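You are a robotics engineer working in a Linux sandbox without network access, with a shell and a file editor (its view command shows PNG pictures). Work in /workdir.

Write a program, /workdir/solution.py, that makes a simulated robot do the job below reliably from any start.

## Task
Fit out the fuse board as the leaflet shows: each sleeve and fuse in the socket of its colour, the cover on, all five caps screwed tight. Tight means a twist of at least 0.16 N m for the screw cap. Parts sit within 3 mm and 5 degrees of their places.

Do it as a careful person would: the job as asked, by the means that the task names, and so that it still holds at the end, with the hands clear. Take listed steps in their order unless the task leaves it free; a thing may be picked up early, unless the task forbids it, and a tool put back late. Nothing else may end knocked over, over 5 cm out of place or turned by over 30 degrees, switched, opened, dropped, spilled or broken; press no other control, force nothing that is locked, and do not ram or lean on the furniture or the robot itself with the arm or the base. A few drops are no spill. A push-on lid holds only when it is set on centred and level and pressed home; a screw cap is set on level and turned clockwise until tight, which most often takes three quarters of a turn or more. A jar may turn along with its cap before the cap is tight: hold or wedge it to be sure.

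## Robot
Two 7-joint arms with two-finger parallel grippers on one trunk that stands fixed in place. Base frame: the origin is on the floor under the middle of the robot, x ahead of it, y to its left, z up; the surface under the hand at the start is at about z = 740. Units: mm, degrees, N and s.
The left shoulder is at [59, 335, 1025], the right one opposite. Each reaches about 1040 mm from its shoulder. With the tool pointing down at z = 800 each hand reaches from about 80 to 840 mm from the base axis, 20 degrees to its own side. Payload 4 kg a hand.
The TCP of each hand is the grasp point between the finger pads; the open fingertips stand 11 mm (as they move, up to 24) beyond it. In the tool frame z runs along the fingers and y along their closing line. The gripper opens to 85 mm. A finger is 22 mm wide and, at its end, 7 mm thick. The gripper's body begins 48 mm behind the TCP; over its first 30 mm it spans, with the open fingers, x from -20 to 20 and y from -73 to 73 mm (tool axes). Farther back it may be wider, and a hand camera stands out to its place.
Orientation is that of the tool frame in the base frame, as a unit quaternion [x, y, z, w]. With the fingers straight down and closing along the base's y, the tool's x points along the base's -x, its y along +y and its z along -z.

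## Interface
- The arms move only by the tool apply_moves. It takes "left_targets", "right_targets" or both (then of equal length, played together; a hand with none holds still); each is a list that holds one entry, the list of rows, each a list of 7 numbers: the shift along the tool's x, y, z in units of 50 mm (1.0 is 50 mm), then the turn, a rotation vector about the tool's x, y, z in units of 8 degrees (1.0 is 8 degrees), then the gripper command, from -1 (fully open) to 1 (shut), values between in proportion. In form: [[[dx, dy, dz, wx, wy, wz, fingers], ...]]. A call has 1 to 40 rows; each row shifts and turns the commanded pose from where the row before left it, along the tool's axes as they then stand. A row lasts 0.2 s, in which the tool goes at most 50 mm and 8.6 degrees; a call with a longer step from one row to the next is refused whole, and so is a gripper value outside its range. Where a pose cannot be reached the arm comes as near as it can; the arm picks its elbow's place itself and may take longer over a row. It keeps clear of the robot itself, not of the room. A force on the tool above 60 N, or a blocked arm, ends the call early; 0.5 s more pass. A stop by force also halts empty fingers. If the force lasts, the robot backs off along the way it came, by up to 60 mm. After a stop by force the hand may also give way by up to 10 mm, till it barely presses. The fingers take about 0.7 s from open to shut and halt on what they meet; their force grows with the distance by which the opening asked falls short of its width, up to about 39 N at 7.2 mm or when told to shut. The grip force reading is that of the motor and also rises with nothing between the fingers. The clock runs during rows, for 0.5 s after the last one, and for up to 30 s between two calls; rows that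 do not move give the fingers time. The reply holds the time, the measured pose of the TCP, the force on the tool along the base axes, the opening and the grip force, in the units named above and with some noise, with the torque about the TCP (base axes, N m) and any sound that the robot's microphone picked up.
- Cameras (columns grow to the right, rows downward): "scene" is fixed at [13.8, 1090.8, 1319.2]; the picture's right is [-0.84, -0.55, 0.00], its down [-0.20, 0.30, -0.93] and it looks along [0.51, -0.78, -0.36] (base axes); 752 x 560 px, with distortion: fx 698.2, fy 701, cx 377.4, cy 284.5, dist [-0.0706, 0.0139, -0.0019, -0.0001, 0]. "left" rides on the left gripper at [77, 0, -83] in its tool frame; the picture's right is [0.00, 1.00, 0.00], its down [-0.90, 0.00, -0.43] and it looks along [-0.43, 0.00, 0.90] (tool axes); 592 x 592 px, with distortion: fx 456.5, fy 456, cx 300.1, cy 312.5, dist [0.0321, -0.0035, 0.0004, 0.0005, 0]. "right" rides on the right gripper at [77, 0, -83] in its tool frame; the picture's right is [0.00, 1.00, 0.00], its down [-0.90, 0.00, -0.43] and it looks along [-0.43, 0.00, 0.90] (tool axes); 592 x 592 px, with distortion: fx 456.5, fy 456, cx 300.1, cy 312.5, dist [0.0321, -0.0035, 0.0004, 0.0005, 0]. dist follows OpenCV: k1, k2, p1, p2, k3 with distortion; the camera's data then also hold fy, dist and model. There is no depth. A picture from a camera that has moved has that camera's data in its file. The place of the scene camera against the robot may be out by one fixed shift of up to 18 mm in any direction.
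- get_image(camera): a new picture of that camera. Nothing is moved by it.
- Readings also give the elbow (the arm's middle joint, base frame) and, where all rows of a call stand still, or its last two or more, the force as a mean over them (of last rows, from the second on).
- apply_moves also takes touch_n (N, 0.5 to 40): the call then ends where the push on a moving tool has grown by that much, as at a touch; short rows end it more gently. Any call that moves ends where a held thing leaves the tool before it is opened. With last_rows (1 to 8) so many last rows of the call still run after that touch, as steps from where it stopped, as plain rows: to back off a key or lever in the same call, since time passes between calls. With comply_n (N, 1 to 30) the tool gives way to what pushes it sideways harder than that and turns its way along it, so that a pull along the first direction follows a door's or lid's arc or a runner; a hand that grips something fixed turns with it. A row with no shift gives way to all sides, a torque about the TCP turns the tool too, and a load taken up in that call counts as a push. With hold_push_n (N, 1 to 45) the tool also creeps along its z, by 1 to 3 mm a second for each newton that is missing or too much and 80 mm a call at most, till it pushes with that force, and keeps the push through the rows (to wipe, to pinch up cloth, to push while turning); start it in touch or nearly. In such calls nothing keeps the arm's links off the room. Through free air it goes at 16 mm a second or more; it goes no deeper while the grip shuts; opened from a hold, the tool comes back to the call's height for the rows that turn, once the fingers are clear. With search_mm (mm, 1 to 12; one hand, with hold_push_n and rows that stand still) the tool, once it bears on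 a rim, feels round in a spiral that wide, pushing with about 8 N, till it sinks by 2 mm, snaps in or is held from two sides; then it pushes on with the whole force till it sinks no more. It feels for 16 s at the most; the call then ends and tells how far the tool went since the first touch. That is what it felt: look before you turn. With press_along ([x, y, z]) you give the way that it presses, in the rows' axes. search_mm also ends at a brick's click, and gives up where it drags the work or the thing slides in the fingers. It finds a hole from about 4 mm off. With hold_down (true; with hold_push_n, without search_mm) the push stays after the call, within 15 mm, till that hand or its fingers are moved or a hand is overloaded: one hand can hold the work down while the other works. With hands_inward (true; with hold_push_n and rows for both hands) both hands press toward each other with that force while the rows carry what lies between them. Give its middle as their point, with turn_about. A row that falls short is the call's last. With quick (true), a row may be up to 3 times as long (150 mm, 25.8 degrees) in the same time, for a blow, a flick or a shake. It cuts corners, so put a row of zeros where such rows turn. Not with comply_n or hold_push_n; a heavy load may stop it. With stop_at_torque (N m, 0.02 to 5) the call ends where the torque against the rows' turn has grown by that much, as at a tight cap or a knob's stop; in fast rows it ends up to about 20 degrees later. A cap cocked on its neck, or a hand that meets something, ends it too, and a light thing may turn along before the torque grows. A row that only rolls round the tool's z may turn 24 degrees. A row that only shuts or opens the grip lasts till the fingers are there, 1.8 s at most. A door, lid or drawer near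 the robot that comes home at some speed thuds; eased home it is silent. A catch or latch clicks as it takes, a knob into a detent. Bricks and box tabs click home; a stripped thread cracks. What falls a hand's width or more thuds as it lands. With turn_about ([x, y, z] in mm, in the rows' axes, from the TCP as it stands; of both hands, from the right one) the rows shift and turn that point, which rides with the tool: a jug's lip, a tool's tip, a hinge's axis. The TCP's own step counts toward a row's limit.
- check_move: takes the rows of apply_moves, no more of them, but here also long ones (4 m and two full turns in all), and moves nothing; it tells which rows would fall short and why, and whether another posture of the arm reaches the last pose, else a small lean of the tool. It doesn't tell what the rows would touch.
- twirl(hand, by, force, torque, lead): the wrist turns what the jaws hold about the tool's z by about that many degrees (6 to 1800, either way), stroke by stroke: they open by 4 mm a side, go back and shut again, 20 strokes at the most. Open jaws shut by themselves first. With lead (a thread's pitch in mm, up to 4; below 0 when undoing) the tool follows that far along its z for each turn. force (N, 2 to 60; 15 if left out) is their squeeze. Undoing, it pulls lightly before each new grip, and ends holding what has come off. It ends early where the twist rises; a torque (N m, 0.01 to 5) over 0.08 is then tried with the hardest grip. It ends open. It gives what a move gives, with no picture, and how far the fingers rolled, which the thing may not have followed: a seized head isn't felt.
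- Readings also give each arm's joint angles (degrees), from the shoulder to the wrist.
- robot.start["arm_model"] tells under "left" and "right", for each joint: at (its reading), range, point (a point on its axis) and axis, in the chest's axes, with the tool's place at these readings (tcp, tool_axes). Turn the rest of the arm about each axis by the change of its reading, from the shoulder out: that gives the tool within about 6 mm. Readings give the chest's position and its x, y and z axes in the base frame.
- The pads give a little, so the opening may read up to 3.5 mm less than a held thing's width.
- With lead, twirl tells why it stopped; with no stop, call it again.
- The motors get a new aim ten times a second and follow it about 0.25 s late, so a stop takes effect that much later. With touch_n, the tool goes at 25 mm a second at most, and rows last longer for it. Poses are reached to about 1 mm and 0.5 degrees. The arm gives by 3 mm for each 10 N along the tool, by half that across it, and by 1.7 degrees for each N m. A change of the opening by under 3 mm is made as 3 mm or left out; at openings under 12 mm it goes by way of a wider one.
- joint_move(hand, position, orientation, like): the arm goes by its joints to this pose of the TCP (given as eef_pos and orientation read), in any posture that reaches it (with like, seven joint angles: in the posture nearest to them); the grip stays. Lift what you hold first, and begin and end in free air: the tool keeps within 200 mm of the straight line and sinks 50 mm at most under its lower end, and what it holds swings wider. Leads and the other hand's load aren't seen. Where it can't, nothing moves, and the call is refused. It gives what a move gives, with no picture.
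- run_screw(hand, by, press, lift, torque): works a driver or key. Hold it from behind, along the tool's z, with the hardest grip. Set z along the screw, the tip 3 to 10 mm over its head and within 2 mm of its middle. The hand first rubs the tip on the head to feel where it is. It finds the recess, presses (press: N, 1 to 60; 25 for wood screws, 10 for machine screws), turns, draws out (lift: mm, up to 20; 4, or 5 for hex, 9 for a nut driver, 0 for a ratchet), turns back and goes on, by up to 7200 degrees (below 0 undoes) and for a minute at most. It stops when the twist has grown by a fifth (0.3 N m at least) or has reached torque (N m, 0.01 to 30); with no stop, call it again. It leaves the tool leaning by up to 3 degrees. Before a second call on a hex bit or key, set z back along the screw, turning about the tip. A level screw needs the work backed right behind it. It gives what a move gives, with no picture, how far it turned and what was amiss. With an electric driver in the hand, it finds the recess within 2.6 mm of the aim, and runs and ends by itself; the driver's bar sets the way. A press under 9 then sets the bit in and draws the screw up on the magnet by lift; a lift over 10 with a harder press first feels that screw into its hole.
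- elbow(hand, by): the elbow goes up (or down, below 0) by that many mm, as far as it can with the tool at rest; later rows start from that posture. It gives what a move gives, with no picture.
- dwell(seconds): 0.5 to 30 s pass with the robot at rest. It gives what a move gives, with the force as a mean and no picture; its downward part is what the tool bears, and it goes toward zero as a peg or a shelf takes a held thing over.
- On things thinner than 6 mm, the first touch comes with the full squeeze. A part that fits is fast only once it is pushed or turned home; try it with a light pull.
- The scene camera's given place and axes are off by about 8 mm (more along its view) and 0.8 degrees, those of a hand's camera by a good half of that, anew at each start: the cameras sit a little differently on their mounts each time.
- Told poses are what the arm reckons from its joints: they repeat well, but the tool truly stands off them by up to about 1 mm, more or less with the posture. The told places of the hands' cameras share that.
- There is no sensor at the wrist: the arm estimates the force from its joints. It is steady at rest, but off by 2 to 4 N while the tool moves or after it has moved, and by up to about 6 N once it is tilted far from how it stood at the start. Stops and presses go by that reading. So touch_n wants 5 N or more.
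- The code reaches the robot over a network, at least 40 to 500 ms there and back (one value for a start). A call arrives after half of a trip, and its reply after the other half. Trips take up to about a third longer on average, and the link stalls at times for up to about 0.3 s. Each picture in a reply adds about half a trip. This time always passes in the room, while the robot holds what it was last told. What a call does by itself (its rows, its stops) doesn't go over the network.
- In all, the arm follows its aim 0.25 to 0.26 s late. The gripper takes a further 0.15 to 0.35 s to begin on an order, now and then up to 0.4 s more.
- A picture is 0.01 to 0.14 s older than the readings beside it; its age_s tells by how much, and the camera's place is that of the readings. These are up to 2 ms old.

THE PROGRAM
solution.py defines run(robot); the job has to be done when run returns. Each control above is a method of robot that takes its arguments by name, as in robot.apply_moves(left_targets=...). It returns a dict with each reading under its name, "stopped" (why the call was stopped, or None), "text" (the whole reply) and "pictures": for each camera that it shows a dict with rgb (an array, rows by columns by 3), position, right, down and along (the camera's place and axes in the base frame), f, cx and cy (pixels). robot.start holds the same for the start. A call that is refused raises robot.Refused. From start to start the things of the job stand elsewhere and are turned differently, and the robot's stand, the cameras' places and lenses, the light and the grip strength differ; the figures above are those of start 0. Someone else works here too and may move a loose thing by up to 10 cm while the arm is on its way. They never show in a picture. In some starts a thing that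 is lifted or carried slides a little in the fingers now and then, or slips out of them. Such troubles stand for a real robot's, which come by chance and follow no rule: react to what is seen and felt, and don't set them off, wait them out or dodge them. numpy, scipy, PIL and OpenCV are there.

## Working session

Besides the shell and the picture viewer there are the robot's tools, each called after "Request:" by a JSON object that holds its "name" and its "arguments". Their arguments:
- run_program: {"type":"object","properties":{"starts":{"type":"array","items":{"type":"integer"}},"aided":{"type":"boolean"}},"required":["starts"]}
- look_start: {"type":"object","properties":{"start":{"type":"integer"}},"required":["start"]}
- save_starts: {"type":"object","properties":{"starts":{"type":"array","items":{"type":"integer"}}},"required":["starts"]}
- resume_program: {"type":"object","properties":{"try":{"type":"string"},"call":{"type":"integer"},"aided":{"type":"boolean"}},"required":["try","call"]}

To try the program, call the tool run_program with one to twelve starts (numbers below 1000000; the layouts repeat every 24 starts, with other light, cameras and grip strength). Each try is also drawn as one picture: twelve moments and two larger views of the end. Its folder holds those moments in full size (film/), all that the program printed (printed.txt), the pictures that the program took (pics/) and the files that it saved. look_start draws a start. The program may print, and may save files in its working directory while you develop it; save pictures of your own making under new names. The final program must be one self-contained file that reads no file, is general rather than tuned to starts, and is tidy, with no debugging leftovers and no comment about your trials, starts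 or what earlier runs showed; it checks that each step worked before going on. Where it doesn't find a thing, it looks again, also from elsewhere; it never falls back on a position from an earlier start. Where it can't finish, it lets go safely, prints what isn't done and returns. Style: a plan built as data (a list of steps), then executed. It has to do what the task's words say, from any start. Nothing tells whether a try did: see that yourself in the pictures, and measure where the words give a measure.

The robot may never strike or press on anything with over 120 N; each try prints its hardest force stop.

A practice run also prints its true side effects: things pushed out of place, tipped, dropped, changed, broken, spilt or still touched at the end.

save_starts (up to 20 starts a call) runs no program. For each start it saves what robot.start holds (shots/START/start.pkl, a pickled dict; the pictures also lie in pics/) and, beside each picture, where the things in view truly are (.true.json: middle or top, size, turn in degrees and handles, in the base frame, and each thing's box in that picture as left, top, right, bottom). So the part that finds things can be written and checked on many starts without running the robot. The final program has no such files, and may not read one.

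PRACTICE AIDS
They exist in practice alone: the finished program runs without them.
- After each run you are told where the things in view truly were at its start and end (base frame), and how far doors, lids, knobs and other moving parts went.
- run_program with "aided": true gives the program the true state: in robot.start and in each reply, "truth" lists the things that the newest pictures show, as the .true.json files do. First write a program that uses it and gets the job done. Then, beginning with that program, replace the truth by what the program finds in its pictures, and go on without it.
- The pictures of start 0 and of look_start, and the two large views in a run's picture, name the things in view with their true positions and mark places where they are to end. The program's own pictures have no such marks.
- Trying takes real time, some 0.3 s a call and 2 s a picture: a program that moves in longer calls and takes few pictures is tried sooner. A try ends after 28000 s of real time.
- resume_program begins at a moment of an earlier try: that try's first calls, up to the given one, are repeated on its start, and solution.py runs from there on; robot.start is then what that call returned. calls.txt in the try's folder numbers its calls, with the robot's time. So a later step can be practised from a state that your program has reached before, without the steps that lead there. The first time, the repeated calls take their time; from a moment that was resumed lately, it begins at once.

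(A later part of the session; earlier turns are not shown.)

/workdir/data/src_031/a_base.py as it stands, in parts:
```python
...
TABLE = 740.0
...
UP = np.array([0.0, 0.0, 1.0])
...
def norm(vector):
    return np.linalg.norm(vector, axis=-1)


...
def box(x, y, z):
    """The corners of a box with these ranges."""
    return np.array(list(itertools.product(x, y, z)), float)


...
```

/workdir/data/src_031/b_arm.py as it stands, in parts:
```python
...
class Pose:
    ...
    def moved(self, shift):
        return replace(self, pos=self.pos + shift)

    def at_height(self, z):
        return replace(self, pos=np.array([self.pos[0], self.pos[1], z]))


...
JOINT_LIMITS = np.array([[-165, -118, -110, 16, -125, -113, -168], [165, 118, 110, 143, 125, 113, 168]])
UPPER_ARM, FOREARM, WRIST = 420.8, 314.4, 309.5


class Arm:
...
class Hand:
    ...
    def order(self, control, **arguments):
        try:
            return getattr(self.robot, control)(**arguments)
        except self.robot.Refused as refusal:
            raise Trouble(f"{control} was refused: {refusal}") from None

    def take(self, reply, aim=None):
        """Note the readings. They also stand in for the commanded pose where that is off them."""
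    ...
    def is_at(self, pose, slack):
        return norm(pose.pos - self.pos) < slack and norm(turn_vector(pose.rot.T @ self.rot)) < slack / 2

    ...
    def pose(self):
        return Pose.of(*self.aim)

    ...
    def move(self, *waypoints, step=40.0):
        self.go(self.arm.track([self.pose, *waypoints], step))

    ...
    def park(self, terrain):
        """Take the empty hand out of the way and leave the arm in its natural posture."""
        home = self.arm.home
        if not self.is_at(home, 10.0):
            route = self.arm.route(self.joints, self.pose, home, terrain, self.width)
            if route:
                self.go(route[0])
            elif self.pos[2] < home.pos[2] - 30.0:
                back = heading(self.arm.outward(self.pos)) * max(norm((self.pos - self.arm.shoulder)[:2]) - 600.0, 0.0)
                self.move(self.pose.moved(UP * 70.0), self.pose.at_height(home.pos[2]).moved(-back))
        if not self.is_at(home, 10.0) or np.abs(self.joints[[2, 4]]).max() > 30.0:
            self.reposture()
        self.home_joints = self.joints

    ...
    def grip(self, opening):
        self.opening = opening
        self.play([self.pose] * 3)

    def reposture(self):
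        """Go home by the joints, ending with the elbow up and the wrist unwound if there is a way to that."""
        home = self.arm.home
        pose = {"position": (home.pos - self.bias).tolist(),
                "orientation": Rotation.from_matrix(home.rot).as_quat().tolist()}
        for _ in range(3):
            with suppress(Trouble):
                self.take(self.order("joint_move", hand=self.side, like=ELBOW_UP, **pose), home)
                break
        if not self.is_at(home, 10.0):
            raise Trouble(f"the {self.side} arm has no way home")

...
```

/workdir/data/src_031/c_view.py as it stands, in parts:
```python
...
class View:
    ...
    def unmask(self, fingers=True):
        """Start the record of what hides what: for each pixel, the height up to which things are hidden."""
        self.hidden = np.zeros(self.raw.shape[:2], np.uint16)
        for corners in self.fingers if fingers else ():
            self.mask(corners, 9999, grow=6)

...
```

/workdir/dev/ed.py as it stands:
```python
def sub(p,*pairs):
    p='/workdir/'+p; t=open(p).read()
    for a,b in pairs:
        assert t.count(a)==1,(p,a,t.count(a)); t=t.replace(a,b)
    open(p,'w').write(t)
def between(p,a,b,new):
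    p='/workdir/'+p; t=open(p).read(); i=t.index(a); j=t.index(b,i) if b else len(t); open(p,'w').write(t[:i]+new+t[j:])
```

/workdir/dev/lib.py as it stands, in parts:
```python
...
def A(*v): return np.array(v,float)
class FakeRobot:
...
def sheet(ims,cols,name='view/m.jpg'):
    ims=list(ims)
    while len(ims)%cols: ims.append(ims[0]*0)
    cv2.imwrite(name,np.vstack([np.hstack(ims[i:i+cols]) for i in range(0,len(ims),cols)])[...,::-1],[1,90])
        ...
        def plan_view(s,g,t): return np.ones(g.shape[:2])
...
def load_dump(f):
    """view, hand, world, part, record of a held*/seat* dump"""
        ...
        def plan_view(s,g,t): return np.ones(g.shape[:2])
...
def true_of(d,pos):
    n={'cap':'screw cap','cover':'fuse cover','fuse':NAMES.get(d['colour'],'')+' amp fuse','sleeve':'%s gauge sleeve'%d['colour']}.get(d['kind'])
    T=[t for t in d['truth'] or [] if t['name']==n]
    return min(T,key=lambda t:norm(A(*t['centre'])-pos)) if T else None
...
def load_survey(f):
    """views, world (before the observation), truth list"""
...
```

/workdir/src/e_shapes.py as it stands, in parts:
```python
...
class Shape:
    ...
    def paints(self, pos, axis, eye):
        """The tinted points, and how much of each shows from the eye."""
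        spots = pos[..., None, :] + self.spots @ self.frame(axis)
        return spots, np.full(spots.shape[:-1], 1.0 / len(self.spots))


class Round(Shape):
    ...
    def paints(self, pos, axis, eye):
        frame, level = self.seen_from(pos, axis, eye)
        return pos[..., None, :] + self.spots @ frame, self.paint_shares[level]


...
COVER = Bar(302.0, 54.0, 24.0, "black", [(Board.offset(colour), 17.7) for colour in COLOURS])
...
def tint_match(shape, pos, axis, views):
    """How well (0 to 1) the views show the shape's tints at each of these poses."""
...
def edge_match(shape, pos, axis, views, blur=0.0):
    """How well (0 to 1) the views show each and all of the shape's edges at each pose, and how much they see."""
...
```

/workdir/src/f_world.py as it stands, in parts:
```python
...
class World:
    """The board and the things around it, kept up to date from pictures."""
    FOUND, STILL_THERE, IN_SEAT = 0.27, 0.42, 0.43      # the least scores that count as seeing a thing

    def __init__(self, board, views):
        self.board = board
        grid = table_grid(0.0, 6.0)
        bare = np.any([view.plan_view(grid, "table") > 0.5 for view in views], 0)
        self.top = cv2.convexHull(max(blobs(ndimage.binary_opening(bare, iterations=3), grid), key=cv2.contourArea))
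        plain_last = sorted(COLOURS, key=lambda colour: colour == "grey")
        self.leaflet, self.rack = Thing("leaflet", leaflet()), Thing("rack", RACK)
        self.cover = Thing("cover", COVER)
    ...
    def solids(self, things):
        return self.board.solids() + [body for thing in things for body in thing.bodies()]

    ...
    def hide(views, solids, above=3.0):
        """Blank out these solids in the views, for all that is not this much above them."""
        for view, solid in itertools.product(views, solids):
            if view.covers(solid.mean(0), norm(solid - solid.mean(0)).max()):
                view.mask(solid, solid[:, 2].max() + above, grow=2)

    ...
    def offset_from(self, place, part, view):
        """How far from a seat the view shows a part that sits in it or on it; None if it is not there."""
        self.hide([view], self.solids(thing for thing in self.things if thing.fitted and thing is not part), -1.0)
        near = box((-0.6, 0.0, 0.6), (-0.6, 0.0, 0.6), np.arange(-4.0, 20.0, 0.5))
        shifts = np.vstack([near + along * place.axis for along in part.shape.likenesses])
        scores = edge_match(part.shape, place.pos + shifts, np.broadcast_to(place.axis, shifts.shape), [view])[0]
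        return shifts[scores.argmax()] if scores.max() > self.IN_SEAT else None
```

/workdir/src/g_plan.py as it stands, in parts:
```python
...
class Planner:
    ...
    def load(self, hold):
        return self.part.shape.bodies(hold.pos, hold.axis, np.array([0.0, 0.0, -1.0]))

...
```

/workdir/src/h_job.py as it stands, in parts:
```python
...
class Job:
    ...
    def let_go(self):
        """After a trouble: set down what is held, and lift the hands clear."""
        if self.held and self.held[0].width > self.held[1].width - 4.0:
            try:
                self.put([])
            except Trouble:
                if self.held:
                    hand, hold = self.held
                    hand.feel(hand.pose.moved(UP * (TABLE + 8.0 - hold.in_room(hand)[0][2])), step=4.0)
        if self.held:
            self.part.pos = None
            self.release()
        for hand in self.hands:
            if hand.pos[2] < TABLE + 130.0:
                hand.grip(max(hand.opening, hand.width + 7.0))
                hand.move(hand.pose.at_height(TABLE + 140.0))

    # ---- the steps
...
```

```bash
cd /workdir; export OMP_NUM_THREADS=1 OPENBLAS_NUM_THREADS=1; for s in 2 7; do echo == $s; grep -v "^ *File\|^  *[a-z~^]" runs/032_start$s/log.txt | cut -c1-200 | head -48; done; echo == 3; head -12 runs/032_start3/log.txt | cut -c1-200; ls runs/032_start3/*.pkl runs/032_start6/*.pkl | tr '\n' ' '
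```

```text
== 2
  43   109 survey; lost: []
  47   136 >>> Trying again: the fingers met something on their way to the cover.
  49   140 let_go
  51   142   MOVED  cover [ 387.7 -154.2  752. ] [ 422.4 -223.7  752. ]
  58   156 take  cover r [ 422.4 -223.9  752. ] yaw 97 tilt 0 open 67 w 53.9 hold [ 0.1  0.  16.6] lag [ 0.3  0.1 -0.4] err [-0.6  0.1  0. ] tilt 0
  60   160 INJECTED slip  cover row 6 of 11 far 85
  60   160 >>> Trying again: the held thing left the tool.
  62   163 let_go
  64   166   height None  err [165.5  73.8  10.2] tilt 180
  91   220 survey; lost: [' cover']
 118   283   found  cover [ 436.5 -154.5  752. ] [-0.  1.  0.] 
 118   283 survey; lost: []
 125   307 take  cover r [ 436.1 -154.3  752. ] yaw 91 tilt 0 open 67 w 53.9 hold [-0.2 -0.  16.4] lag [-0.4 -0.2 -0.2] err [ 3.1 -0.3  0. ] tilt 180
 127   310 INJECTED slip  cover row 2 of 7 far 82
 127   310 >>> Trying again: the held thing left the tool.
 129   314 let_go
 133   329   height None  err [161.5  74.8  10.2] tilt 180
 160   383 survey; lost: [' cover']
 188   451   found  cover [ 437.8 -155.4  752. ] [-0.  1.  0.] 
 188   451 survey; lost: []
 197   483 take  cover r [ 438.6 -154.4  752. ] yaw 90 tilt -12 open 67 w 53.9 hold [ 0.4  0.  16.5] lag [ 0.5  0.3 -0.3] err [1.6 0.6 0. ] tilt 180
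 199   488 INJECTED slip  cover row 5 of 9 far 59
 199   488 >>> Trying again: the held thing left the tool.
 201   491 let_go
 203   494   height None  err [74.5 28.8  0.2] tilt 180
 230   550 survey; lost: [' cover']
 257   614 survey; lost: [' cover']
 257   614 >>> Trying again: the cover is nowhere to be seen.
 257   614 let_go
 259   627   height 0.0  err [74.5 28.8  0.2] tilt 180
 261   630 let_go
 263   641 >>> The fuse board is fitted out.
 263   641 cpu 76 real 341 mem 300
== 7
  43   108 survey; lost: []
  50   137 take  cover r [776.6  93.3 752. ] yaw 83 tilt 37 open 67 w 54.1 hold [23.8 -0.  42.5] lag [-0.2  0.  -0.4] err [0.6 0.3 0. ] tilt 0
  52   140 INJECTED slip  cover row 4 of 9 far 87
  52   140 >>> Trying again: the held thing left the tool.
  54   143 let_go
  58   155   height None  err [-117.6   19.1   10.2] tilt 0
  84   205   found  cover [717.1 101.4 752. ] [0.2 1.  0. ] 
  84   205   MOVED yellow fuse [680.6 106.9 765. ] [668.  111.5 753.4]
  84   205 survey; lost: []
  93   235 take  cover l [716.9 101.4 752. ] yaw 260 tilt 12 open 67 w 54.1 hold [28.8 -0.  22.2] lag [0.3 0.5 0.2] err [0.9 0.4 0. ] tilt 0
  95   238 INJECTED slip  cover row 2 of 7 far 94
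  95   238 >>> Trying again: the held thing left the tool.
  97   241 let_go
  99   244   height None  err [-138.6   27.1   10.2] tilt 0
 125   295   found  cover [737.2  92.6 752. ] [0.1 1.  0. ] 
 125   295 survey; lost: []
 134   327 take  cover l [737.   93.4 752. ] yaw 87 tilt -12 open 67 w 54.1 hold [28.7 -0.  10.1] lag [-0.5 -0.6 -0. ] err [-0.   0.4  0. ] tilt 0
 136   333 INJECTED slip  cover row 10 of 27 far 99
 136   333 >>> Trying again: the held thing left the tool.
 138   338 let_go
 139   340   OFF left 6 [ 57.9 -23.3 -84.3] [-0.  -0.1  0.1] q [ 16.9  76.5 -34.1   1.1  26.  111.7 -40.5]
 139   340 >>> Trying again: the left arm fell short.
 139   340 let_go
 140   341   OFF left 6 [ 58.9 -22.4 -76. ] [-0.1 -0.3  0. ] q [ 16.9  75.8 -34.1   1.1  25.9 112.2 -40.5]
 140   341 >>> Trying again: the left arm fell short.
 140   341 let_go
 141   342   OFF left 6 [ 58.2 -22.4 -69. ] [-0.2 -0.5  0. ] q [ 16.8  75.2 -34.1   1.1  25.9 112.6 -40.5]
 141   342 >>> Trying again: the left arm fell short.
 141   342 let_go
 142   343   OFF left 6 [ 57.1 -21.9 -62.6] [-0.3 -0.6  0. ] q [ 16.7  74.6 -34.1   1.5  25.8 112.8 -40.7]
 142   343 >>> Trying again: the left arm fell short.
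 142   343 let_go
 143   344   OFF left 6 [ 56.2 -21.5 -56.6] [-0.3 -0.7  0. ] q [ 16.8  74.2 -34.    1.1  25.7 113.4 -40.7]
 143   344 Traceback Traceback (most recent call last):
<run_path>.Trouble: the left arm fell short

 143   344 >>> Stopped: the left arm fell short.
 143   344 let_go
 144   345   OFF left 6 [ 55.6 -21.6 -50.7] [-0.3 -1.   0.2] q [ 16.8  73.7 -34.    1.2  25.7 113.6 -40.8]
 144   345 >>> The hands are not clear: the left arm fell short.
 144   345 >>> Not done: seat cover.
 144   345 cpu 34 real 198 mem 320
== 3
  43   113 survey; lost: []
  50   144 take  cover r [706.4 -91.2 752. ] yaw 89 tilt 12 open 67 w 54.1 hold [ 0.1  0.  15.9] lag [0.1 0.  0.4] err [-0.6  0.8  0. ] tilt 0
  52   149 INJECTED slip  cover row 4 of 7 far 27
  52   149 >>> Trying again: the held thing left the tool.
  54   152 let_go
  56   155   height None  err [-120.8    7.7   10.2] tilt 180
  57   160   OFF right 19 [ 3.8 -1.6 -1. ] [ 0.2 -0.   0.5] q [-25.8  31.   15.2  77.7  -8.3  72.5  22. ]
  82   212   OFF right 11 [-0.2 -4.3  0.6] [-0.1 -0.1  0.6] q [ 36.3 -22.9  -4.1 129.7  17.4  54.8 -47.5]
  86   217 survey; lost: [' cover']
  87   226   OFF right 12 [ 3.8  2.7 -0.4] [0.  0.2 0.8] q [108.9 -46.9 108.7  79.3  44.   84.3 -17.4]
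 115   288 survey; lost: [' cover']
 115   288 >>> Trying again: the cover is nowhere to be seen.
runs/032_start3/seat0056.pkl runs/032_start3/seat0119.pkl runs/032_start3/seat0176.pkl runs/032_start3/seat0234.pkl runs/032_start3/seat0294.pkl runs/032_start3/seat0351.pkl runs/032_start3/seat0409.pkl runs/032_start3/state0043.pkl runs/032_start3/state0045.pkl runs/032_start3/state0086.pkl runs/032_start3/state0146.pkl runs/032_start3/state0204.pkl runs/032_start3/state0262.pkl runs/032_start3/state0321.pkl runs/032_start3/state0379.pkl runs/032_start3/state0437.pkl runs/032_start3/survey0086.pkl runs/032_start3/survey0115.pkl runs/032_start3/survey0146.pkl runs/032_start3/survey0174.pkl runs/032_start3/survey0204.pkl runs/032_start3/survey0232.pkl runs/032_start3/survey0262.pkl runs/032_start3/survey0290.pkl runs/032_start3/survey0321.pkl runs/032_start3/survey0349.pkl runs/032_start3/survey0379.pkl runs/032_start3/survey0407.pkl runs/032_start3/survey0437.pkl runs/032_start3/survey0465.pkl runs/032_start6/seat0057.pkl runs/032_start6/seat0114.pkl runs/032_start6/seat0171.pkl runs/032_start6/seat0228.pkl runs/032_start6/seat0285.pkl runs/032_start6/seat0342.pkl runs/032_start6/seat0399.pkl runs/032_start6/state0043.pkl runs/032_start6/state0046.pkl runs/032_start6/state0082.pkl runs/032_start6/state0139.pkl runs/032_start6/state0196.pkl runs/032_start6/state0253.pkl runs/032_start6/state0310.pkl runs/032_start6/state0367.pkl runs/032_start6/state0424.pkl runs/032_start6/survey0082.pkl runs/032_start6/survey0110.pkl runs/032_start6/survey0139.pkl runs/032_start6/survey0167.pkl runs/032_start6/survey0196.pkl runs/032_start6/survey0224.pkl runs/032_start6/survey0253.pkl runs/032_start6/survey0281.pkl runs/032_start6/survey0310.pkl runs/032_start6/survey0338.pkl runs/032_start6/survey0367.pkl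 runs/032_start6/survey0395.pkl runs/032_start6/survey0424.pkl runs/032_start6/survey0452.pkl 
```

```bash
cd /workdir; export OMP_NUM_THREADS=1 OPENBLAS_NUM_THREADS=1
cat > dev/k5.py <<'E'
exec(open('/workdir/dev/lib.py').read())
ims=[]
for f in ('runs/032_start3/survey0086.pkl','runs/032_start6/survey0082.pkl'):
    views,W,T=load_survey(f); c=A(*[t for t in T if t['name']=='fuse cover'][0]['centre'])
    ims.append(min(views,key=lambda v:norm((v.eye-c)[:2])).raw)
for f in ('held0','seat0259'):
    for g in sorted(glob.glob('runs/032_start2/'+f+'*'))[:1]:
        v,h,W,part,d=load_dump(g); ims.append(v.raw)
ims.append(cv2.imread(sorted(glob.glob('runs/032_start2/pics/*right.png'),key=lambda f:abs(int(f.split('/')[-1][:3])-126))[0])[...,::-1])
sheet([((im/255.)**.6*255).astype(np.uint8) for im in ims],2)
E
python dev/k5.py; cat dev/i3.py
```

```text
exec(open('/workdir/dev/lib.py').read())
for f in sorted(glob.glob('runs/%s*/seat*.pkl'%sys.argv[1])):
    d=pickle.load(open(f,'rb'))
    if d['kind']!='cover': continue
    v,h,W,part,d=load_dump(f); pos,axis=d['place']; t=true_of(d,pos)
    r=W.offset_from(Place(pos,axis),part,v)
    near=box((-.6,0,.6),(-.6,0,.6),np.arange(-4.,20.,.5))
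    P=[(pos+near+a*axis,np.broadcast_to(axis,near.shape),[v]) for a in COVER.likenesses]; sc=[edge_match(COVER,*p)[0].max() for p in P]+[tint_match(COVER,*p)[edge_match(COVER,*p)[0].argmax()] for p in P]
    print(f,r,A(*t['centre'])-pos,A(*sc),'ends seen',[bool(v.pixels(pos[None]+e*axis+UP*12)[2][0]) for e in (-151,151)])
```

View /workdir/view/m.jpg

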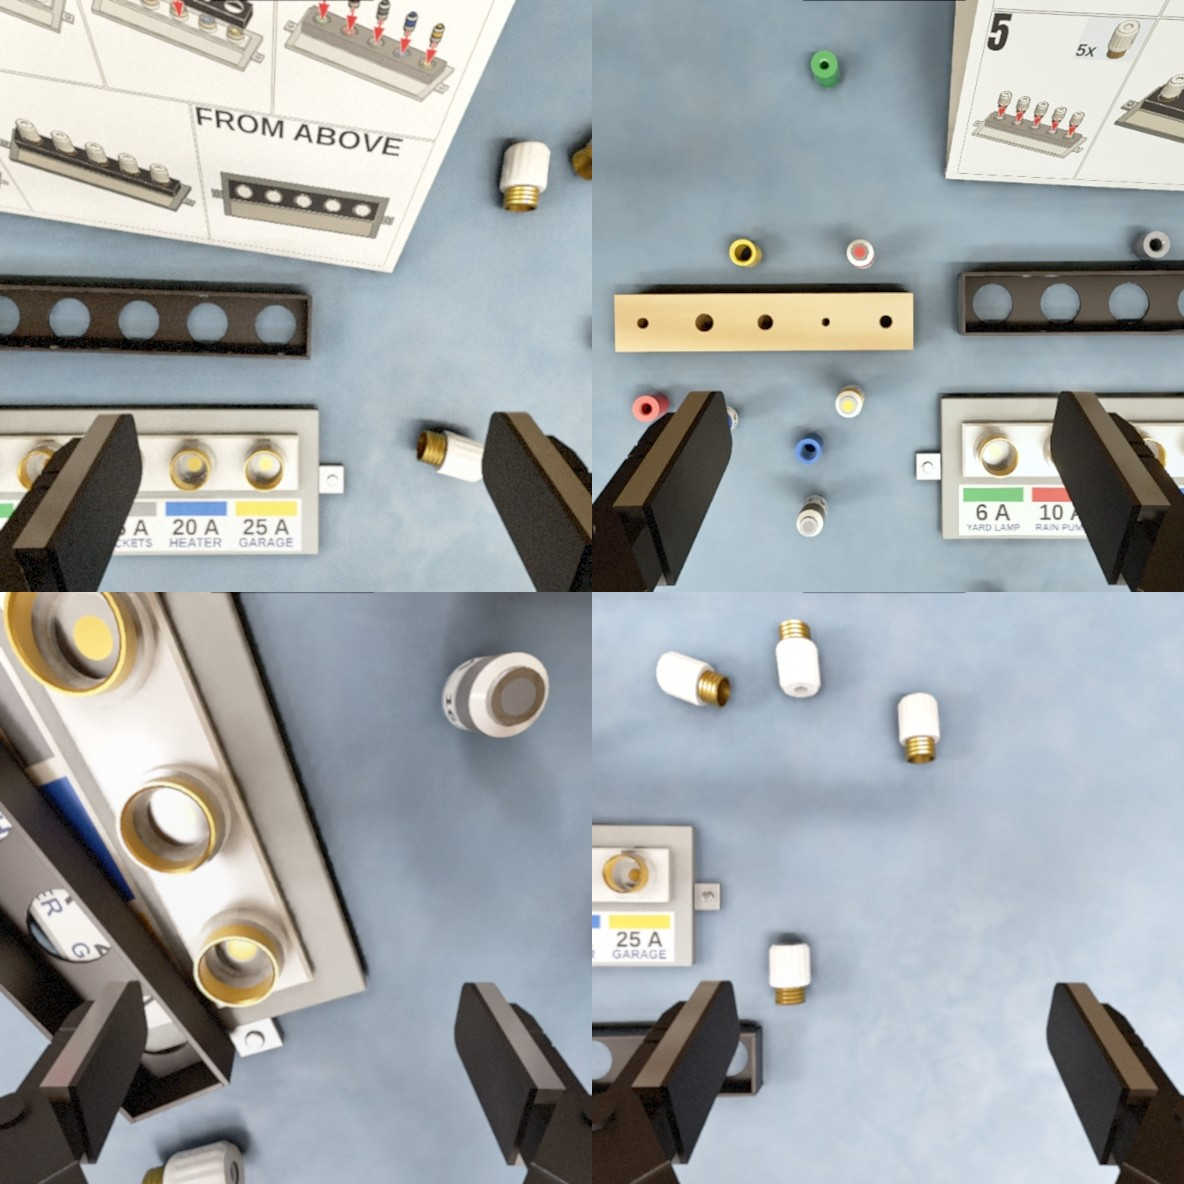

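```bash
cd /workdir; export OMP_NUM_THREADS=1 OPENBLAS_NUM_THREADS=1
cat > dev/i4.py <<'E'
exec(open('/workdir/dev/lib.py').read())
# edge and tint scores of seat views: the part at its place, and the same view tested for what comes NEXT there (must fail)
R={}
H={'sleeve':26.5,'fuse':46.,'cap':61.}
for pat in sys.argv[1:]:
  for f in sorted(glob.glob('runs/%s*/seat*.pkl'%pat)):
    v,h,W,part,d=load_dump(f); pos,axis=d['place']; t=true_of(d,pos)
    def test(part,pos):
        v.unmask(); W.hide([v],W.solids(x for x in W.things if x.fitted and x is not part),-1.0)
        near=box((-.6,0,.6),(-.6,0,.6),np.arange(-4.,20.,.5)); sh=np.vstack([near+a*axis for a in part.shape.likenesses])
        e=edge_match(part.shape,pos+sh,np.broadcast_to(axis,sh.shape),[v])[0]; k=e.argmax()
        return e[k],tint_match(part.shape,(pos+sh[k])[None],axis[None],[v])[0],f
    there=t is not None and norm(A(*t['centre'])-pos)<12
    R.setdefault((part.kind,there),[]).append(test(part,pos))
    if part.kind=='sleeve' and there:
        part.fitted=True; R.setdefault(('fuse',False),[]).append(test(W.fuses[part.colour],pos+UP*19.5))
    if part.kind=='fuse' and there:
        part.fitted=True; R.setdefault(('cap',False),[]).append(test(W.caps[0],pos+UP*15))
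for k,r in sorted(R.items()):
    e,t=np.array([x[:2] for x in r]).T; print(k,len(r),'edge',np.percentile(e,[0,2,50,98,100]),'tint',np.percentile(t,[0,2,50,98,100]),r[np.argmin(t) if k[1] else np.argmax(e)])
E
python dev/i4.py 029 032 028 > /tmp/a.txt 2>&1 & python dev/i4.py 030 025 > /tmp/b.txt 2>&1; wait; cat /tmp/a.txt /tmp/b.txt
```

```text
('cap', False) 40 edge [0.11 0.12 0.17 0.26 0.27] tint [0.13 0.14 0.19 0.31 0.32] (np.float64(0.2726943147252099), np.float64(0.2515095643569029), 'runs/029_start0/seat0201.pkl')
('cap', np.True_) 91 edge [0.55 0.57 0.66 0.73 0.74] tint [0.36 0.37 0.38 0.38 0.38] (np.float64(0.5787615482925779), np.float64(0.3643743763940364), 'runs/029_start20/seat0298.pkl')
('cover', np.False_) 34 edge [0.3  0.31 0.38 0.52 0.67] tint [0.14 0.14 0.16 0.5  0.64] (np.float64(0.6680483697346816), np.float64(0.6406048312742024), 'runs/028_start10/seat0182.pkl')
('cover', np.True_) 10 edge [0.6  0.6  0.65 0.69 0.69] tint [0.33 0.33 0.63 0.8  0.82] (np.float64(0.600203187039477), np.float64(0.32762777242044355), 'runs/029_start20/seat0163.pkl')
('fuse', False) 35 edge [0.16 0.17 0.22 0.35 0.4 ] tint [0.01 0.01 0.03 0.27 0.39] (np.float64(0.39918286264560127), np.float64(0.022166111328617913), 'runs/029_start0/seat0129.pkl')
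('fuse', np.True_) 40 edge [0.57 0.62 0.75 0.78 0.79] tint [0.56 0.61 0.73 0.82 0.85] (np.float64(0.7034581660645187), np.float64(0.5576219479047276), 'runs/029_start22/seat0261.pkl')
('sleeve', np.True_) 35 edge [0.61 0.65 0.7  0.79 0.79] tint [0.01 0.01 0.85 0.87 0.87] (np.float64(0.7919307527445942), np.float64(0.006922884286584322), 'runs/029_start14/seat0076.pkl')
('cap', False) 65 edge [0.11 0.11 0.18 0.26 0.27] tint [0.12 0.13 0.23 0.37 0.4 ] (np.float64(0.2722593464778175), np.float64(0.17773793867363025), 'runs/030_start104/seat0215.pkl')
('cap', np.True_) 142 edge [0.48 0.51 0.64 0.72 0.74] tint [0.36 0.37 0.38 0.38 0.39] (np.float64(0.6107579638513878), np.float64(0.36230239132932995), 'runs/030_start101/seat0350.pkl')
('cover', np.False_) 1 edge [0.37 0.37 0.37 0.37 0.37] tint [0.21 0.21 0.21 0.21 0.21] (np.float64(0.37044143318678846), np.float64(0.20834452502462172), 'runs/030_start97/seat0142.pkl')
('cover', np.True_) 14 edge [0.49 0.51 0.65 0.72 0.73] tint [0.3  0.31 0.67 0.87 0.87] (np.float64(0.6223516376166153), np.float64(0.2970909675345548), 'runs/030_start99/seat0198.pkl')
('fuse', False) 70 edge [0.15 0.17 0.25 0.4  0.41] tint [0.01 0.01 0.04 0.38 0.42] (np.float64(0.4093674726317317), np.float64(0.022166111328617913), 'runs/025_start16/seat0078.pkl')
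('fuse', np.True_) 65 edge [0.6  0.65 0.74 0.78 0.79] tint [0.56 0.58 0.71 0.82 0.85] (np.float64(0.6938470809222873), np.float64(0.5568266415121436), 'runs/025_start17/seat0219.pkl')
('sleeve', np.True_) 70 edge [0.62 0.64 0.72 0.79 0.8 ] tint [0.01 0.01 0.85 0.87 0.87] (np.float64(0.7707587287594574), np.float64(0.006922884286584322), 'runs/030_start102/seat0076.pkl')
```

```bash
cd /workdir; export OMP_NUM_THREADS=1 OPENBLAS_NUM_THREADS=1
cat > dev/i5.py <<'E'
exec(open('/workdir/dev/lib.py').read())
R={};ims={}
for pat in sys.argv[1:]:
  for f in sorted(glob.glob('runs/%s*/seat*.pkl'%pat)):
    if pickle.load(open(f,'rb'))['kind']!='cover': continue
    v,h,W,part,d=load_dump(f); pos,axis=d['place']; t=true_of(d,pos); v.unmask()
    there=t is not None and norm(A(*t['centre'])-pos)<12
    sp=COVER.paints(pos,axis,v.eye)[0]; webs=pos+UP*12+np.array([a*axis+b*np.cross(UP,axis) for a in (-90,-30,30,90) for b in (-10,0,10)])
    R.setdefault(bool(there),[]).append([np.nanmean(v.plan_view(p,k)) for p in (sp,webs) for k in ('white','black')]+[np.isfinite(v.plan_view(sp,'white')).sum()])
    if there: ims[R[True][-1][0]]=v.raw
for k,r in R.items(): print(k,len(r)); print(np.nanpercentile(r,[0,5,50,95,100],axis=0).T)
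sheet([ims[k] for k in sorted(ims)[-2:]],2)
E
python dev/i5.py 029 032 030 025
```

```text
True 23
[[ 0.    0.    0.05  0.56  0.62]
 [ 0.39  0.39  0.77  1.    1.  ]
 [ 0.    0.    0.    0.73  0.91]
 [ 0.35  0.35  0.85  1.    1.  ]
 [13.   15.   16.   24.   24.  ]]
False 34
[[ 0.53  0.54  0.8   0.83  0.84]
 [ 0.25  0.31  0.35  0.45  0.49]
 [ 1.    1.    1.    1.    1.  ]
 [ 0.35  0.35  0.35  0.35  0.35]
 [14.   15.   16.   16.   16.  ]]
```

```bash
cd /workdir; export OMP_NUM_THREADS=1 OPENBLAS_NUM_THREADS=1
python - <<'E'
exec(open('/workdir/dev/ed.py').read())
sub('src/f_world.py',
('''    FOUND, STILL_THERE, IN_SEAT = 0.27, 0.42, 0.43      # the least scores that count as seeing a thing
''','''    # The least scores that count as seeing a thing:
    FOUND, STILL_THERE, PUT_IN_SEAT, FELL_IN_SEAT = 0.27, 0.42, 0.43, 0.55
'''),
('''        return shifts[scores.argmax()] if scores.max() > self.IN_SEAT else None
''','''        there = scores.max() > (self.FELL_IN_SEAT if part.pos is None else self.PUT_IN_SEAT)
        return shifts[scores.argmax()] if there else None
'''))
sub('src/b_arm.py',
('''                self.move(self.pose.moved(UP * 70.0), self.pose.at_height(home.pos[2]).moved(-back))
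''','''                with suppress(Trouble):
                    self.move(self.pose.at_height(max(self.pos[2], CLEAR)), self.pose.at_height(home.pos[2]).moved(-back))
'''),
('''        if not self.is_at(home, 10.0) or np.abs''','''        if not self.is_at(home, 10.0) or np.abs'''),
('''UPPER_ARM, FOREARM, WRIST = 420.8, 314.4, 309.5
''','''UPPER_ARM, FOREARM, WRIST = 420.8, 314.4, 309.5
CLEAR = TABLE + 140.0       # a height at which a hand is clear of all parts
'''))
sub('src/h_job.py',
('''            if hand.pos[2] < TABLE + 130.0:
                hand.grip(max(hand.opening, hand.width + 7.0))
                hand.move(hand.pose.at_height(TABLE + 140.0))
''','''            if hand.pos[2] < CLEAR - 10.0:
                hand.grip(max(hand.opening, hand.width + 7.0))
                with suppress(Trouble):
                    hand.move(hand.pose.at_height(CLEAR))
'''))
E
sed -n '/def park/,/def feel/p' src/b_arm.py
```

```text
    def park(self, terrain):
        """Take the empty hand out of the way and leave the arm in its natural posture."""
        home = self.arm.home
        if not self.is_at(home, 10.0):
            route = self.arm.route(self.joints, self.pose, home, terrain, self.width)
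            if route:
                self.go(route[0])
            elif self.pos[2] < home.pos[2] - 30.0:
                back = heading(self.arm.outward(self.pos)) * max(norm((self.pos - self.arm.shoulder)[:2]) - 600.0, 0.0)
                with suppress(Trouble):
                    self.move(self.pose.at_height(max(self.pos[2], CLEAR)), self.pose.at_height(home.pos[2]).moved(-back))
        if not self.is_at(home, 10.0) or np.abs(self.joints[[2, 4]]).max() > 30.0:
            self.reposture()
        self.home_joints = self.joints

    def feel(self, goal, force=6.0, step=2.0):
```

```bash
cd /workdir; export OMP_NUM_THREADS=1 OPENBLAS_NUM_THREADS=1
python - <<'E'
exec(open('/workdir/dev/ed.py').read())
sub('src/b_arm.py',
('''                with suppress(Trouble):
                    self.move(self.pose.at_height(max(self.pos[2], CLEAR)), self.pose.at_height(home.pos[2]).moved(-back))
''','''                raised = self.pose.at_height(max(self.pos[2], CLEAR))
                with suppress(Trouble):
                    self.move(raised, raised.at_height(home.pos[2]).moved(-back))
'''),
('''        for _ in range(3):
            with suppress(Trouble):
                self.take(self.order("joint_move"''','''        for _ in range(3 if self.pos[2] > CLEAR - 20.0 else 0):
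            with suppress(Trouble):
                self.take(self.order("joint_move"'''))
E
python dev/build.py exp/slip_cap.py; cat dev/an.py
```

```text
built 1724 lines
import sys,glob,re,numpy as np,collections
H=collections.defaultdict(list); O=collections.defaultdict(list)
for f in sorted(glob.glob('runs/%s_start*/log.txt'%sys.argv[1])):
    L=open(f).read().split('\n'); kind=None; last=''; shown=None; n=0; st=0; tight=False; rolls=[]; sv=0
    out=[]
    for l in L:
        m=re.search(r'take (\w*) (\w+)',l)
        if m: kind=m[2]; last=l; n+=1; tight=False
        bad=any(k in l for k in ('STOP','SLID','FAILED','>>>','LOST','MOVED','SOUND','SEARCH','found','Traceback')) and 'fitted out' not in l
        if 'OFF' in l:
            v=np.array(re.search(r'\[(.*?)\]',l)[1].split(),float); bad=np.linalg.norm(v)>8
        if 'STAGE' in l: st+=1
        if 'survey' in l: sv+=1; bad='[]' not in l
        if 'twirl' in l: tight=True; rolls.append(re.search(r'rolled: (-?\d+)',l)[1]+('' if 'torque' in l else '!') if 'rolled' in l else l)
        m=re.search(r'height (\S+)',l)
        if m:
            if m[1]=='None' or abs(float(m[1]))>2.5: bad=True
            else: H[kind+'T'*tight].append(float(m[1]))
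        m=re.search(r'lower ok.*off \[(.*?)\]',l)
        if m and 'STAGE' not in l: O[kind].append(np.array(m[1].split(),float))
        m=re.search(r'(take|held).*err \[(.*?)\]',l)
        if m and np.linalg.norm(np.array(m[2].split(),float))>2.2: bad=True
        if bad:
            if shown is not last and last!=l and last: out.append('   ('+last[:110]+')')
            shown=last; out.append(l[:int(sys.argv[2]) if len(sys.argv)>2 else 150])
    print('==',f[5:-8],'takes',n,'stages',st,'surveys',sv,'rolls',' '.join(rolls),'|',L[-2][:50],'DONE' if 'fitted out' in L[-3] else 'NOT DONE')
    print(*out[:int(sys.argv[3]) if len(sys.argv)>3 else 16],sep='\n',end='\n' if out else '')
np.set_printoptions(precision=1,suppress=True)
print('heights',{k:'%.1f..%.1f'%(min(v),max(v)) for k,v in H.items()})
print('lower off',{k:'%s..%s'%(np.min(v,0),np.max(v,0)) for k,v in O.items()})
```

Request:
{"name": "run_program", "arguments": {"starts": [1,3,6,9,13,16], "aided": true}}

```text
start 1: the program ran to its end; ended at 1655 s after 515 calls; force stops 0; side effects: none; picture: runs/033_start1/film.png
truly, at the start (base frame, mm): fuse cover middle [690.0, 50.0, 752.0], turned -90.0 degrees; green gauge sleeve middle [547.0, 597.0, 749.0], turned 26.0 degrees; six amp fuse middle [766.0, 355.0, 765.0], turned -60.0 degrees; red gauge sleeve middle [559.0, 454.0, 749.0], turned -174.0 degrees; ten amp fuse middle [635.0, 344.0, 765.0], turned -142.0 degrees; grey gauge sleeve middle [607.0, 293.0, 749.0], turned 36.0 degrees; sixteen amp fuse middle [733.0, 601.0, 765.0], turned -161.0 degrees; blue gauge sleeve middle [460.0, 384.0, 749.0], turned 78.0 degrees; twenty amp fuse middle [444.0, 299.0, 765.0], turned -38.0 degrees; yellow gauge sleeve middle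 [636.0, 460.0, 749.0], turned 73.0 degrees; twenty-five amp fuse middle [503.0, 399.0, 765.0], turned -125.0 degrees; screw cap middle [628.0, -180.0, 757.0], turned 150.0 degrees; screw cap middle [824.0, -162.0, 757.0], turned 129.0 degrees; screw cap middle [421.0, -198.0, 757.0], turned -146.0 degrees; screw cap middle [485.0, -203.0, 757.0], turned -49.0 degrees; screw cap middle [785.0, -14.0, 757.0], turned 28.0 degrees
truly, at the end (base frame, mm): fuse cover middle [599.0, 70.0, 762.0], turned -90.0 degrees; six amp fuse middle [598.0, 191.0, 786.0], turned -59.0 degrees; ten amp fuse middle [598.0, 130.0, 786.0], turned -121.0 degrees; sixteen amp fuse middle [599.0, 70.0, 786.0], turned -161.0 degrees; twenty amp fuse middle [598.0, 11.0, 786.0], turned -113.0 degrees; yellow gauge sleeve middle [598.0, -50.0, 766.0], turned 71.0 degrees; twenty-five amp fuse middle [598.0, -50.0, 786.0], turned 144.0 degrees; screw cap middle [598.0, -50.0, 792.0], turned -101.0 degrees; screw cap middle [598.0, 130.0, 792.0], turned -54.0 degrees; screw cap middle [598.0, 70.0, 792.0], turned -13.0 degrees; screw cap middle [598.0, 10.0, 792.0], turned 3.0 degrees; screw cap middle [598.0, 190.0, 792.0], turned 71.0 degrees; fuse holder middle [710.0, 385.0, 751.0], turned -90.0 degrees
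Trying again: the held thing left the tool.
Trying again: the held thing left the tool.
The fuse board is fitted out.

start 3: the program ran to its end; ended at 2180 s after 767 calls; force stops 0; side effects: none; picture: runs/033_start3/film.png
truly, at the start (base frame, mm): fuse cover middle [707.0, -92.0, 752.0], turned -91.0 degrees; green gauge sleeve middle [777.0, 158.0, 749.0], turned -48.0 degrees; six amp fuse middle [463.0, 129.0, 765.0], turned -124.0 degrees; red gauge sleeve middle [430.0, -37.0, 749.0], turned 132.0 degrees; ten amp fuse middle [382.0, 75.0, 765.0], turned -114.0 degrees; grey gauge sleeve middle [846.0, 279.0, 749.0], turned 116.0 degrees; sixteen amp fuse middle [512.0, 378.0, 765.0], turned -165.0 degrees; blue gauge sleeve middle [408.0, 254.0, 749.0], turned 147.0 degrees; twenty amp fuse middle [832.0, 230.0, 765.0], turned 90.0 degrees; yellow gauge sleeve middle [704.0, 456.0, 749.0], turned 157.0 degrees; twenty-five amp fuse middle [603.0, 168.0, 765.0], turned 32.0 degrees; screw cap middle [862.0, -488.0, 757.0], turned -105.0 degrees; screw cap middle [607.0, -355.0, 757.0], turned -151.0 degrees; screw cap middle [839.0, -415.0, 757.0], turned -51.0 degrees; screw cap middle [431.0, -222.0, 757.0], turned 97.0 degrees; screw cap middle [697.0, -511.0, 757.0], turned -149.0 degrees
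truly, at the end (base frame, mm): fuse cover middle [598.0, -80.0, 762.0], turned -90.0 degrees; yellow gauge sleeve middle [598.0, -200.0, 766.0], turned 157.0 degrees; twenty-five amp fuse middle [597.0, -199.0, 786.0], turned 33.0 degrees; screw cap middle [598.0, -80.0, 792.0], turned 15.0 degrees; screw cap middle [598.0, -20.0, 792.0], turned 1.0 degrees; screw cap middle [970.0, -397.0, 757.0], turned 162.0 degrees; screw cap middle [598.0, 40.0, 792.0], turned -104.0 degrees; screw cap middle [598.0, -140.0, 792.0], turned -102.0 degrees
Trying again: the right arm did not get there: stopped in row 7 (right hand): the held thing left the tool; the commanded pose is now the measured one.
Trying again: the held thing left the tool.
Trying again: the held thing left the tool.
Trying again: the cap cannot be reached.
Trying again: the cap cannot be reached.
Trying again: the cap cannot be reached.
Trying again: the cap cannot be reached.
Trying again: the cap cannot be reached.
Trying again: the cap cannot be reached.
Trying again: the cap cannot be reached.
Stopped: the cap cannot be reached.
Not done: seat yellow cap, tighten yellow cap.

start 6: the program ran to its end; ended at 2917 s after 1075 calls; force stops 0; side effects: screwf cap broken; picture: runs/033_start6/film.png
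truly, at the start (base frame, mm): fuse cover middle [710.0, 22.0, 752.0], turned -91.0 degrees; green gauge sleeve middle [926.0, 284.0, 749.0], turned 77.0 degrees; six amp fuse middle [455.0, 132.0, 765.0], turned -129.0 degrees; red gauge sleeve middle [637.0, 437.0, 749.0], turned 28.0 degrees; ten amp fuse middle [766.0, 253.0, 765.0], turned 113.0 degrees; grey gauge sleeve middle [774.0, 4.0, 749.0], turned 159.0 degrees; sixteen amp fuse middle [549.0, 295.0, 765.0], turned -100.0 degrees; blue gauge sleeve middle [599.0, 301.0, 749.0], turned -66.0 degrees; twenty amp fuse middle [627.0, 371.0, 765.0], turned -131.0 degrees; yellow gauge sleeve middle [769.0, 354.0, 749.0], turned 101.0 degrees; twenty-five amp fuse middle [645.0, 263.0, 765.0], turned 40.0 degrees; screw cap middle [442.0, -164.0, 757.0], turned 59.0 degrees; screw cap middle [701.0, -191.0, 757.0], turned 137.0 degrees; screw cap middle [574.0, -422.0, 757.0], turned 1.0 degrees; screw cap middle [479.0, -239.0, 757.0], turned 101.0 degrees; screw cap middle [601.0, -271.0, 757.0], turned -138.0 degrees
truly, at the end (base frame, mm): fuse cover middle [599.0, 21.0, 762.0], turned -90.0 degrees; yellow gauge sleeve middle [598.0, -100.0, 766.0], turned 101.0 degrees; twenty-five amp fuse middle [598.0, -100.0, 786.0], turned 39.0 degrees; screw cap middle [598.0, 140.0, 792.0], turned 31.0 degrees; screw cap middle [598.0, -40.0, 792.0], turned -92.0 degrees; screw cap middle [598.0, 80.0, 792.0], turned 41.0 degrees; screw cap middle [598.0, 20.0, 792.0], turned 2.0 degrees; fuse holder middle [710.0, 335.0, 751.0], turned -90.0 degrees
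Trying again: the left arm did not get there: stopped in row 5 (left hand): the held thing left the tool; the commanded pose is now the measured one.
Trying again: the held thing left the tool.
Trying again: the held thing left the tool.
Trying again: the held thing left the tool.
Trying again: the left arm did not get there: stopped in row 6 (left hand): the held thing left the tool; the commanded pose is now the measured one.
Trying again: the held thing left the tool.
Trying again: the held thing left the tool.
Trying again: the cap is nowhere to be seen.
Trying again: the cap is nowhere to be seen.
Trying again: the cap is nowhere to be seen.
Trying again: the cap is nowhere to be seen.
Trying again: the cap is nowhere to be seen.
Trying again: the cap is nowhere to be seen.
Trying again: the cap is nowhere to be seen.
Stopped: the cap is nowhere to be seen.
Not done: seat yellow cap, tighten yellow cap.

start 9: the program ran to its end; ended at 1871 s after 761 calls; force stops 0; side effects: screwf cap broken; picture: runs/033_start9/film.png
truly, at the start (base frame, mm): fuse cover middle [702.0, 118.0, 752.0], turned -90.0 degrees; green gauge sleeve middle [776.0, 275.0, 749.0], turned 125.0 degrees; six amp fuse middle [768.0, 231.0, 765.0], turned 94.0 degrees; red gauge sleeve middle [768.0, 319.0, 749.0], turned -1.0 degrees; ten amp fuse middle [582.0, 342.0, 765.0], turned -119.0 degrees; grey gauge sleeve middle [474.0, 185.0, 749.0], turned -107.0 degrees; sixteen amp fuse middle [792.0, 15.0, 765.0], turned 106.0 degrees; blue gauge sleeve middle [434.0, 464.0, 749.0], turned -143.0 degrees; twenty amp fuse middle [420.0, 163.0, 765.0], turned -6.0 degrees; yellow gauge sleeve middle [597.0, 420.0, 749.0], turned -99.0 degrees; twenty-five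 amp fuse middle [437.0, 413.0, 765.0], turned -148.0 degrees; screw cap middle [720.0, -220.0, 757.0], turned -21.0 degrees; screw cap middle [470.0, -209.0, 757.0], turned -38.0 degrees; screw cap middle [750.0, -93.0, 757.0], turned -113.0 degrees; screw cap middle [584.0, -245.0, 757.0], turned 106.0 degrees; screw cap middle [689.0, -328.0, 757.0], turned -110.0 degrees
truly, at the end (base frame, mm): fuse cover middle [599.0, 120.0, 762.0], turned -90.0 degrees; six amp fuse middle [598.0, 241.0, 786.0], turned 94.0 degrees; twenty-five amp fuse middle [599.0, 0.0, 786.0], turned 120.0 degrees; screw cap middle [598.0, 180.0, 792.0], turned 59.0 degrees; screw cap middle [598.0, 240.0, 792.0], turned -56.0 degrees; screw cap middle [598.0, 120.0, 792.0], turned 60.0 degrees; screw cap middle [836.0, 34.0, 757.0], turned 168.0 degrees; fuse holder middle [710.0, 435.0, 751.0], turned -90.0 degrees
Trying again: the cover does not sit in its place.
Trying again: the held thing left the tool.
Trying again: the held thing left the tool.
Trying again: the held thing left the tool.
Trying again: the held thing left the tool.
Trying again: the cap cannot be reached.
Trying again: the cap cannot be reached.
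Trying again: the cap cannot be reached.
Trying again: the cap cannot be reached.
Trying again: the cap cannot be reached.
Trying again: the cap cannot be reached.
Stopped: the cap cannot be reached.
Not done: seat blue cap, tighten blue cap, seat yellow cap, tighten yellow cap.

start 13: the program ran to its end; ended at 2064 s after 729 calls; force stops 0; side effects: none; picture: runs/033_start13/film.png
truly, at the start (base frame, mm): fuse cover middle [760.0, -30.0, 752.0], turned -89.0 degrees; green gauge sleeve middle [843.0, 353.0, 749.0], turned -145.0 degrees; six amp fuse middle [486.0, 348.0, 765.0], turned -101.0 degrees; red gauge sleeve middle [898.0, 366.0, 749.0], turned 111.0 degrees; ten amp fuse middle [439.0, 130.0, 765.0], turned 92.0 degrees; grey gauge sleeve middle [533.0, 1.0, 749.0], turned 115.0 degrees; sixteen amp fuse middle [701.0, -116.0, 765.0], turned 93.0 degrees; blue gauge sleeve middle [568.0, 277.0, 749.0], turned 28.0 degrees; twenty amp fuse middle [633.0, 456.0, 765.0], turned -118.0 degrees; yellow gauge sleeve middle [444.0, 26.0, 749.0], turned -166.0 degrees; twenty-five amp fuse middle [627.0, 211.0, 765.0], turned 43.0 degrees; screw cap middle [726.0, -322.0, 757.0], turned 156.0 degrees; screw cap middle [596.0, -328.0, 757.0], turned -33.0 degrees; screw cap middle [493.0, -80.0, 757.0], turned 45.0 degrees; screw cap middle [772.0, -410.0, 757.0], turned 107.0 degrees; screw cap middle [761.0, -248.0, 757.0], turned 176.0 degrees
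truly, at the end (base frame, mm): fuse cover middle [649.0, -29.0, 762.0], turned -90.0 degrees; sixteen amp fuse middle [648.0, -30.0, 786.0], turned 93.0 degrees; blue gauge sleeve middle [648.0, -90.0, 766.0], turned 35.0 degrees; yellow gauge sleeve middle [648.0, -150.0, 766.0], turned -168.0 degrees; twenty-five amp fuse middle [648.0, -150.0, 786.0], turned -2.0 degrees; screw cap middle [648.0, 30.0, 792.0], turned 1.0 degrees; screw cap middle [648.0, -30.0, 792.0], turned -88.0 degrees; screw cap middle [648.0, 90.0, 792.0], turned 43.0 degrees; screw cap middle [648.0, -150.0, 792.0], turned -59.0 degrees; screw cap middle [648.0, -90.0, 792.0], turned 128.0 degrees
Trying again: the held thing left the tool.
Trying again: the held thing left the tool.
Trying again: the held thing left the tool.
Trying again: the held thing left the tool.
Trying again: the held thing left the tool.
The fuse board is fitted out.

start 16: the program ran to its end; ended at 1978 s after 747 calls; force stops 0; side effects: screwf cap broken; screwf cap broken; picture: runs/033_start16/film.png
truly, at the start (base frame, mm): fuse cover middle [744.0, 86.0, 752.0], turned -82.0 degrees; green gauge sleeve middle [583.0, 458.0, 749.0], turned -87.0 degrees; six amp fuse middle [596.0, 345.0, 765.0], turned 148.0 degrees; red gauge sleeve middle [469.0, 122.0, 749.0], turned -81.0 degrees; ten amp fuse middle [780.0, 329.0, 765.0], turned 87.0 degrees; grey gauge sleeve middle [637.0, 359.0, 749.0], turned -6.0 degrees; sixteen amp fuse middle [842.0, 574.0, 765.0], turned 151.0 degrees; blue gauge sleeve middle [464.0, 419.0, 749.0], turned 87.0 degrees; twenty amp fuse middle [733.0, 273.0, 765.0], turned -153.0 degrees; yellow gauge sleeve middle [652.0, 503.0, 749.0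], turned 22.0 degrees; twenty-five amp fuse middle [460.0, 282.0, 765.0], turned -7.0 degrees; screw cap middle [657.0, -189.0, 757.0], turned -38.0 degrees; screw cap middle [501.0, -179.0, 757.0], turned -140.0 degrees; screw cap middle [476.0, -65.0, 757.0], turned -43.0 degrees; screw cap middle [574.0, -91.0, 757.0], turned -127.0 degrees; screw cap middle [709.0, -277.0, 757.0], turned 159.0 degrees
truly, at the end (base frame, mm): fuse cover middle [599.0, 120.0, 762.0], turned -90.0 degrees; twenty amp fuse middle [599.0, 60.0, 786.0], turned -152.0 degrees; twenty-five amp fuse middle [599.0, 0.0, 786.0], turned -7.0 degrees; screw cap middle [598.0, 240.0, 792.0], turned 15.0 degrees; screw cap middle [598.0, 180.0, 792.0], turned 62.0 degrees; screw cap middle [-14908.0, 5801.0, -60024.0], turned -94.0 degrees; screw cap middle [598.0, 120.0, 792.0], turned 106.0 degrees; fuse holder middle [710.0, 435.0, 751.0], turned -90.0 degrees
Trying again: the held thing left the tool.
Trying again: the held thing left the tool.
Trying again: the held thing left the tool.
Trying again: the held thing left the tool.
Trying again: the held thing left the tool.
Trying again: the cap is nowhere to be seen.
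Trying again: the cap is nowhere to be seen.
Trying again: the cap is nowhere to be seen.
Trying again: the cap is nowhere to be seen.
Trying again: the cap is nowhere to be seen.
Trying again: the cap is nowhere to be seen.
Trying again: the cap is nowhere to be seen.
Stopped: the cap is nowhere to be seen.
Not done: seat blue cap, tighten blue cap, seat yellow cap, tighten yellow cap.
```

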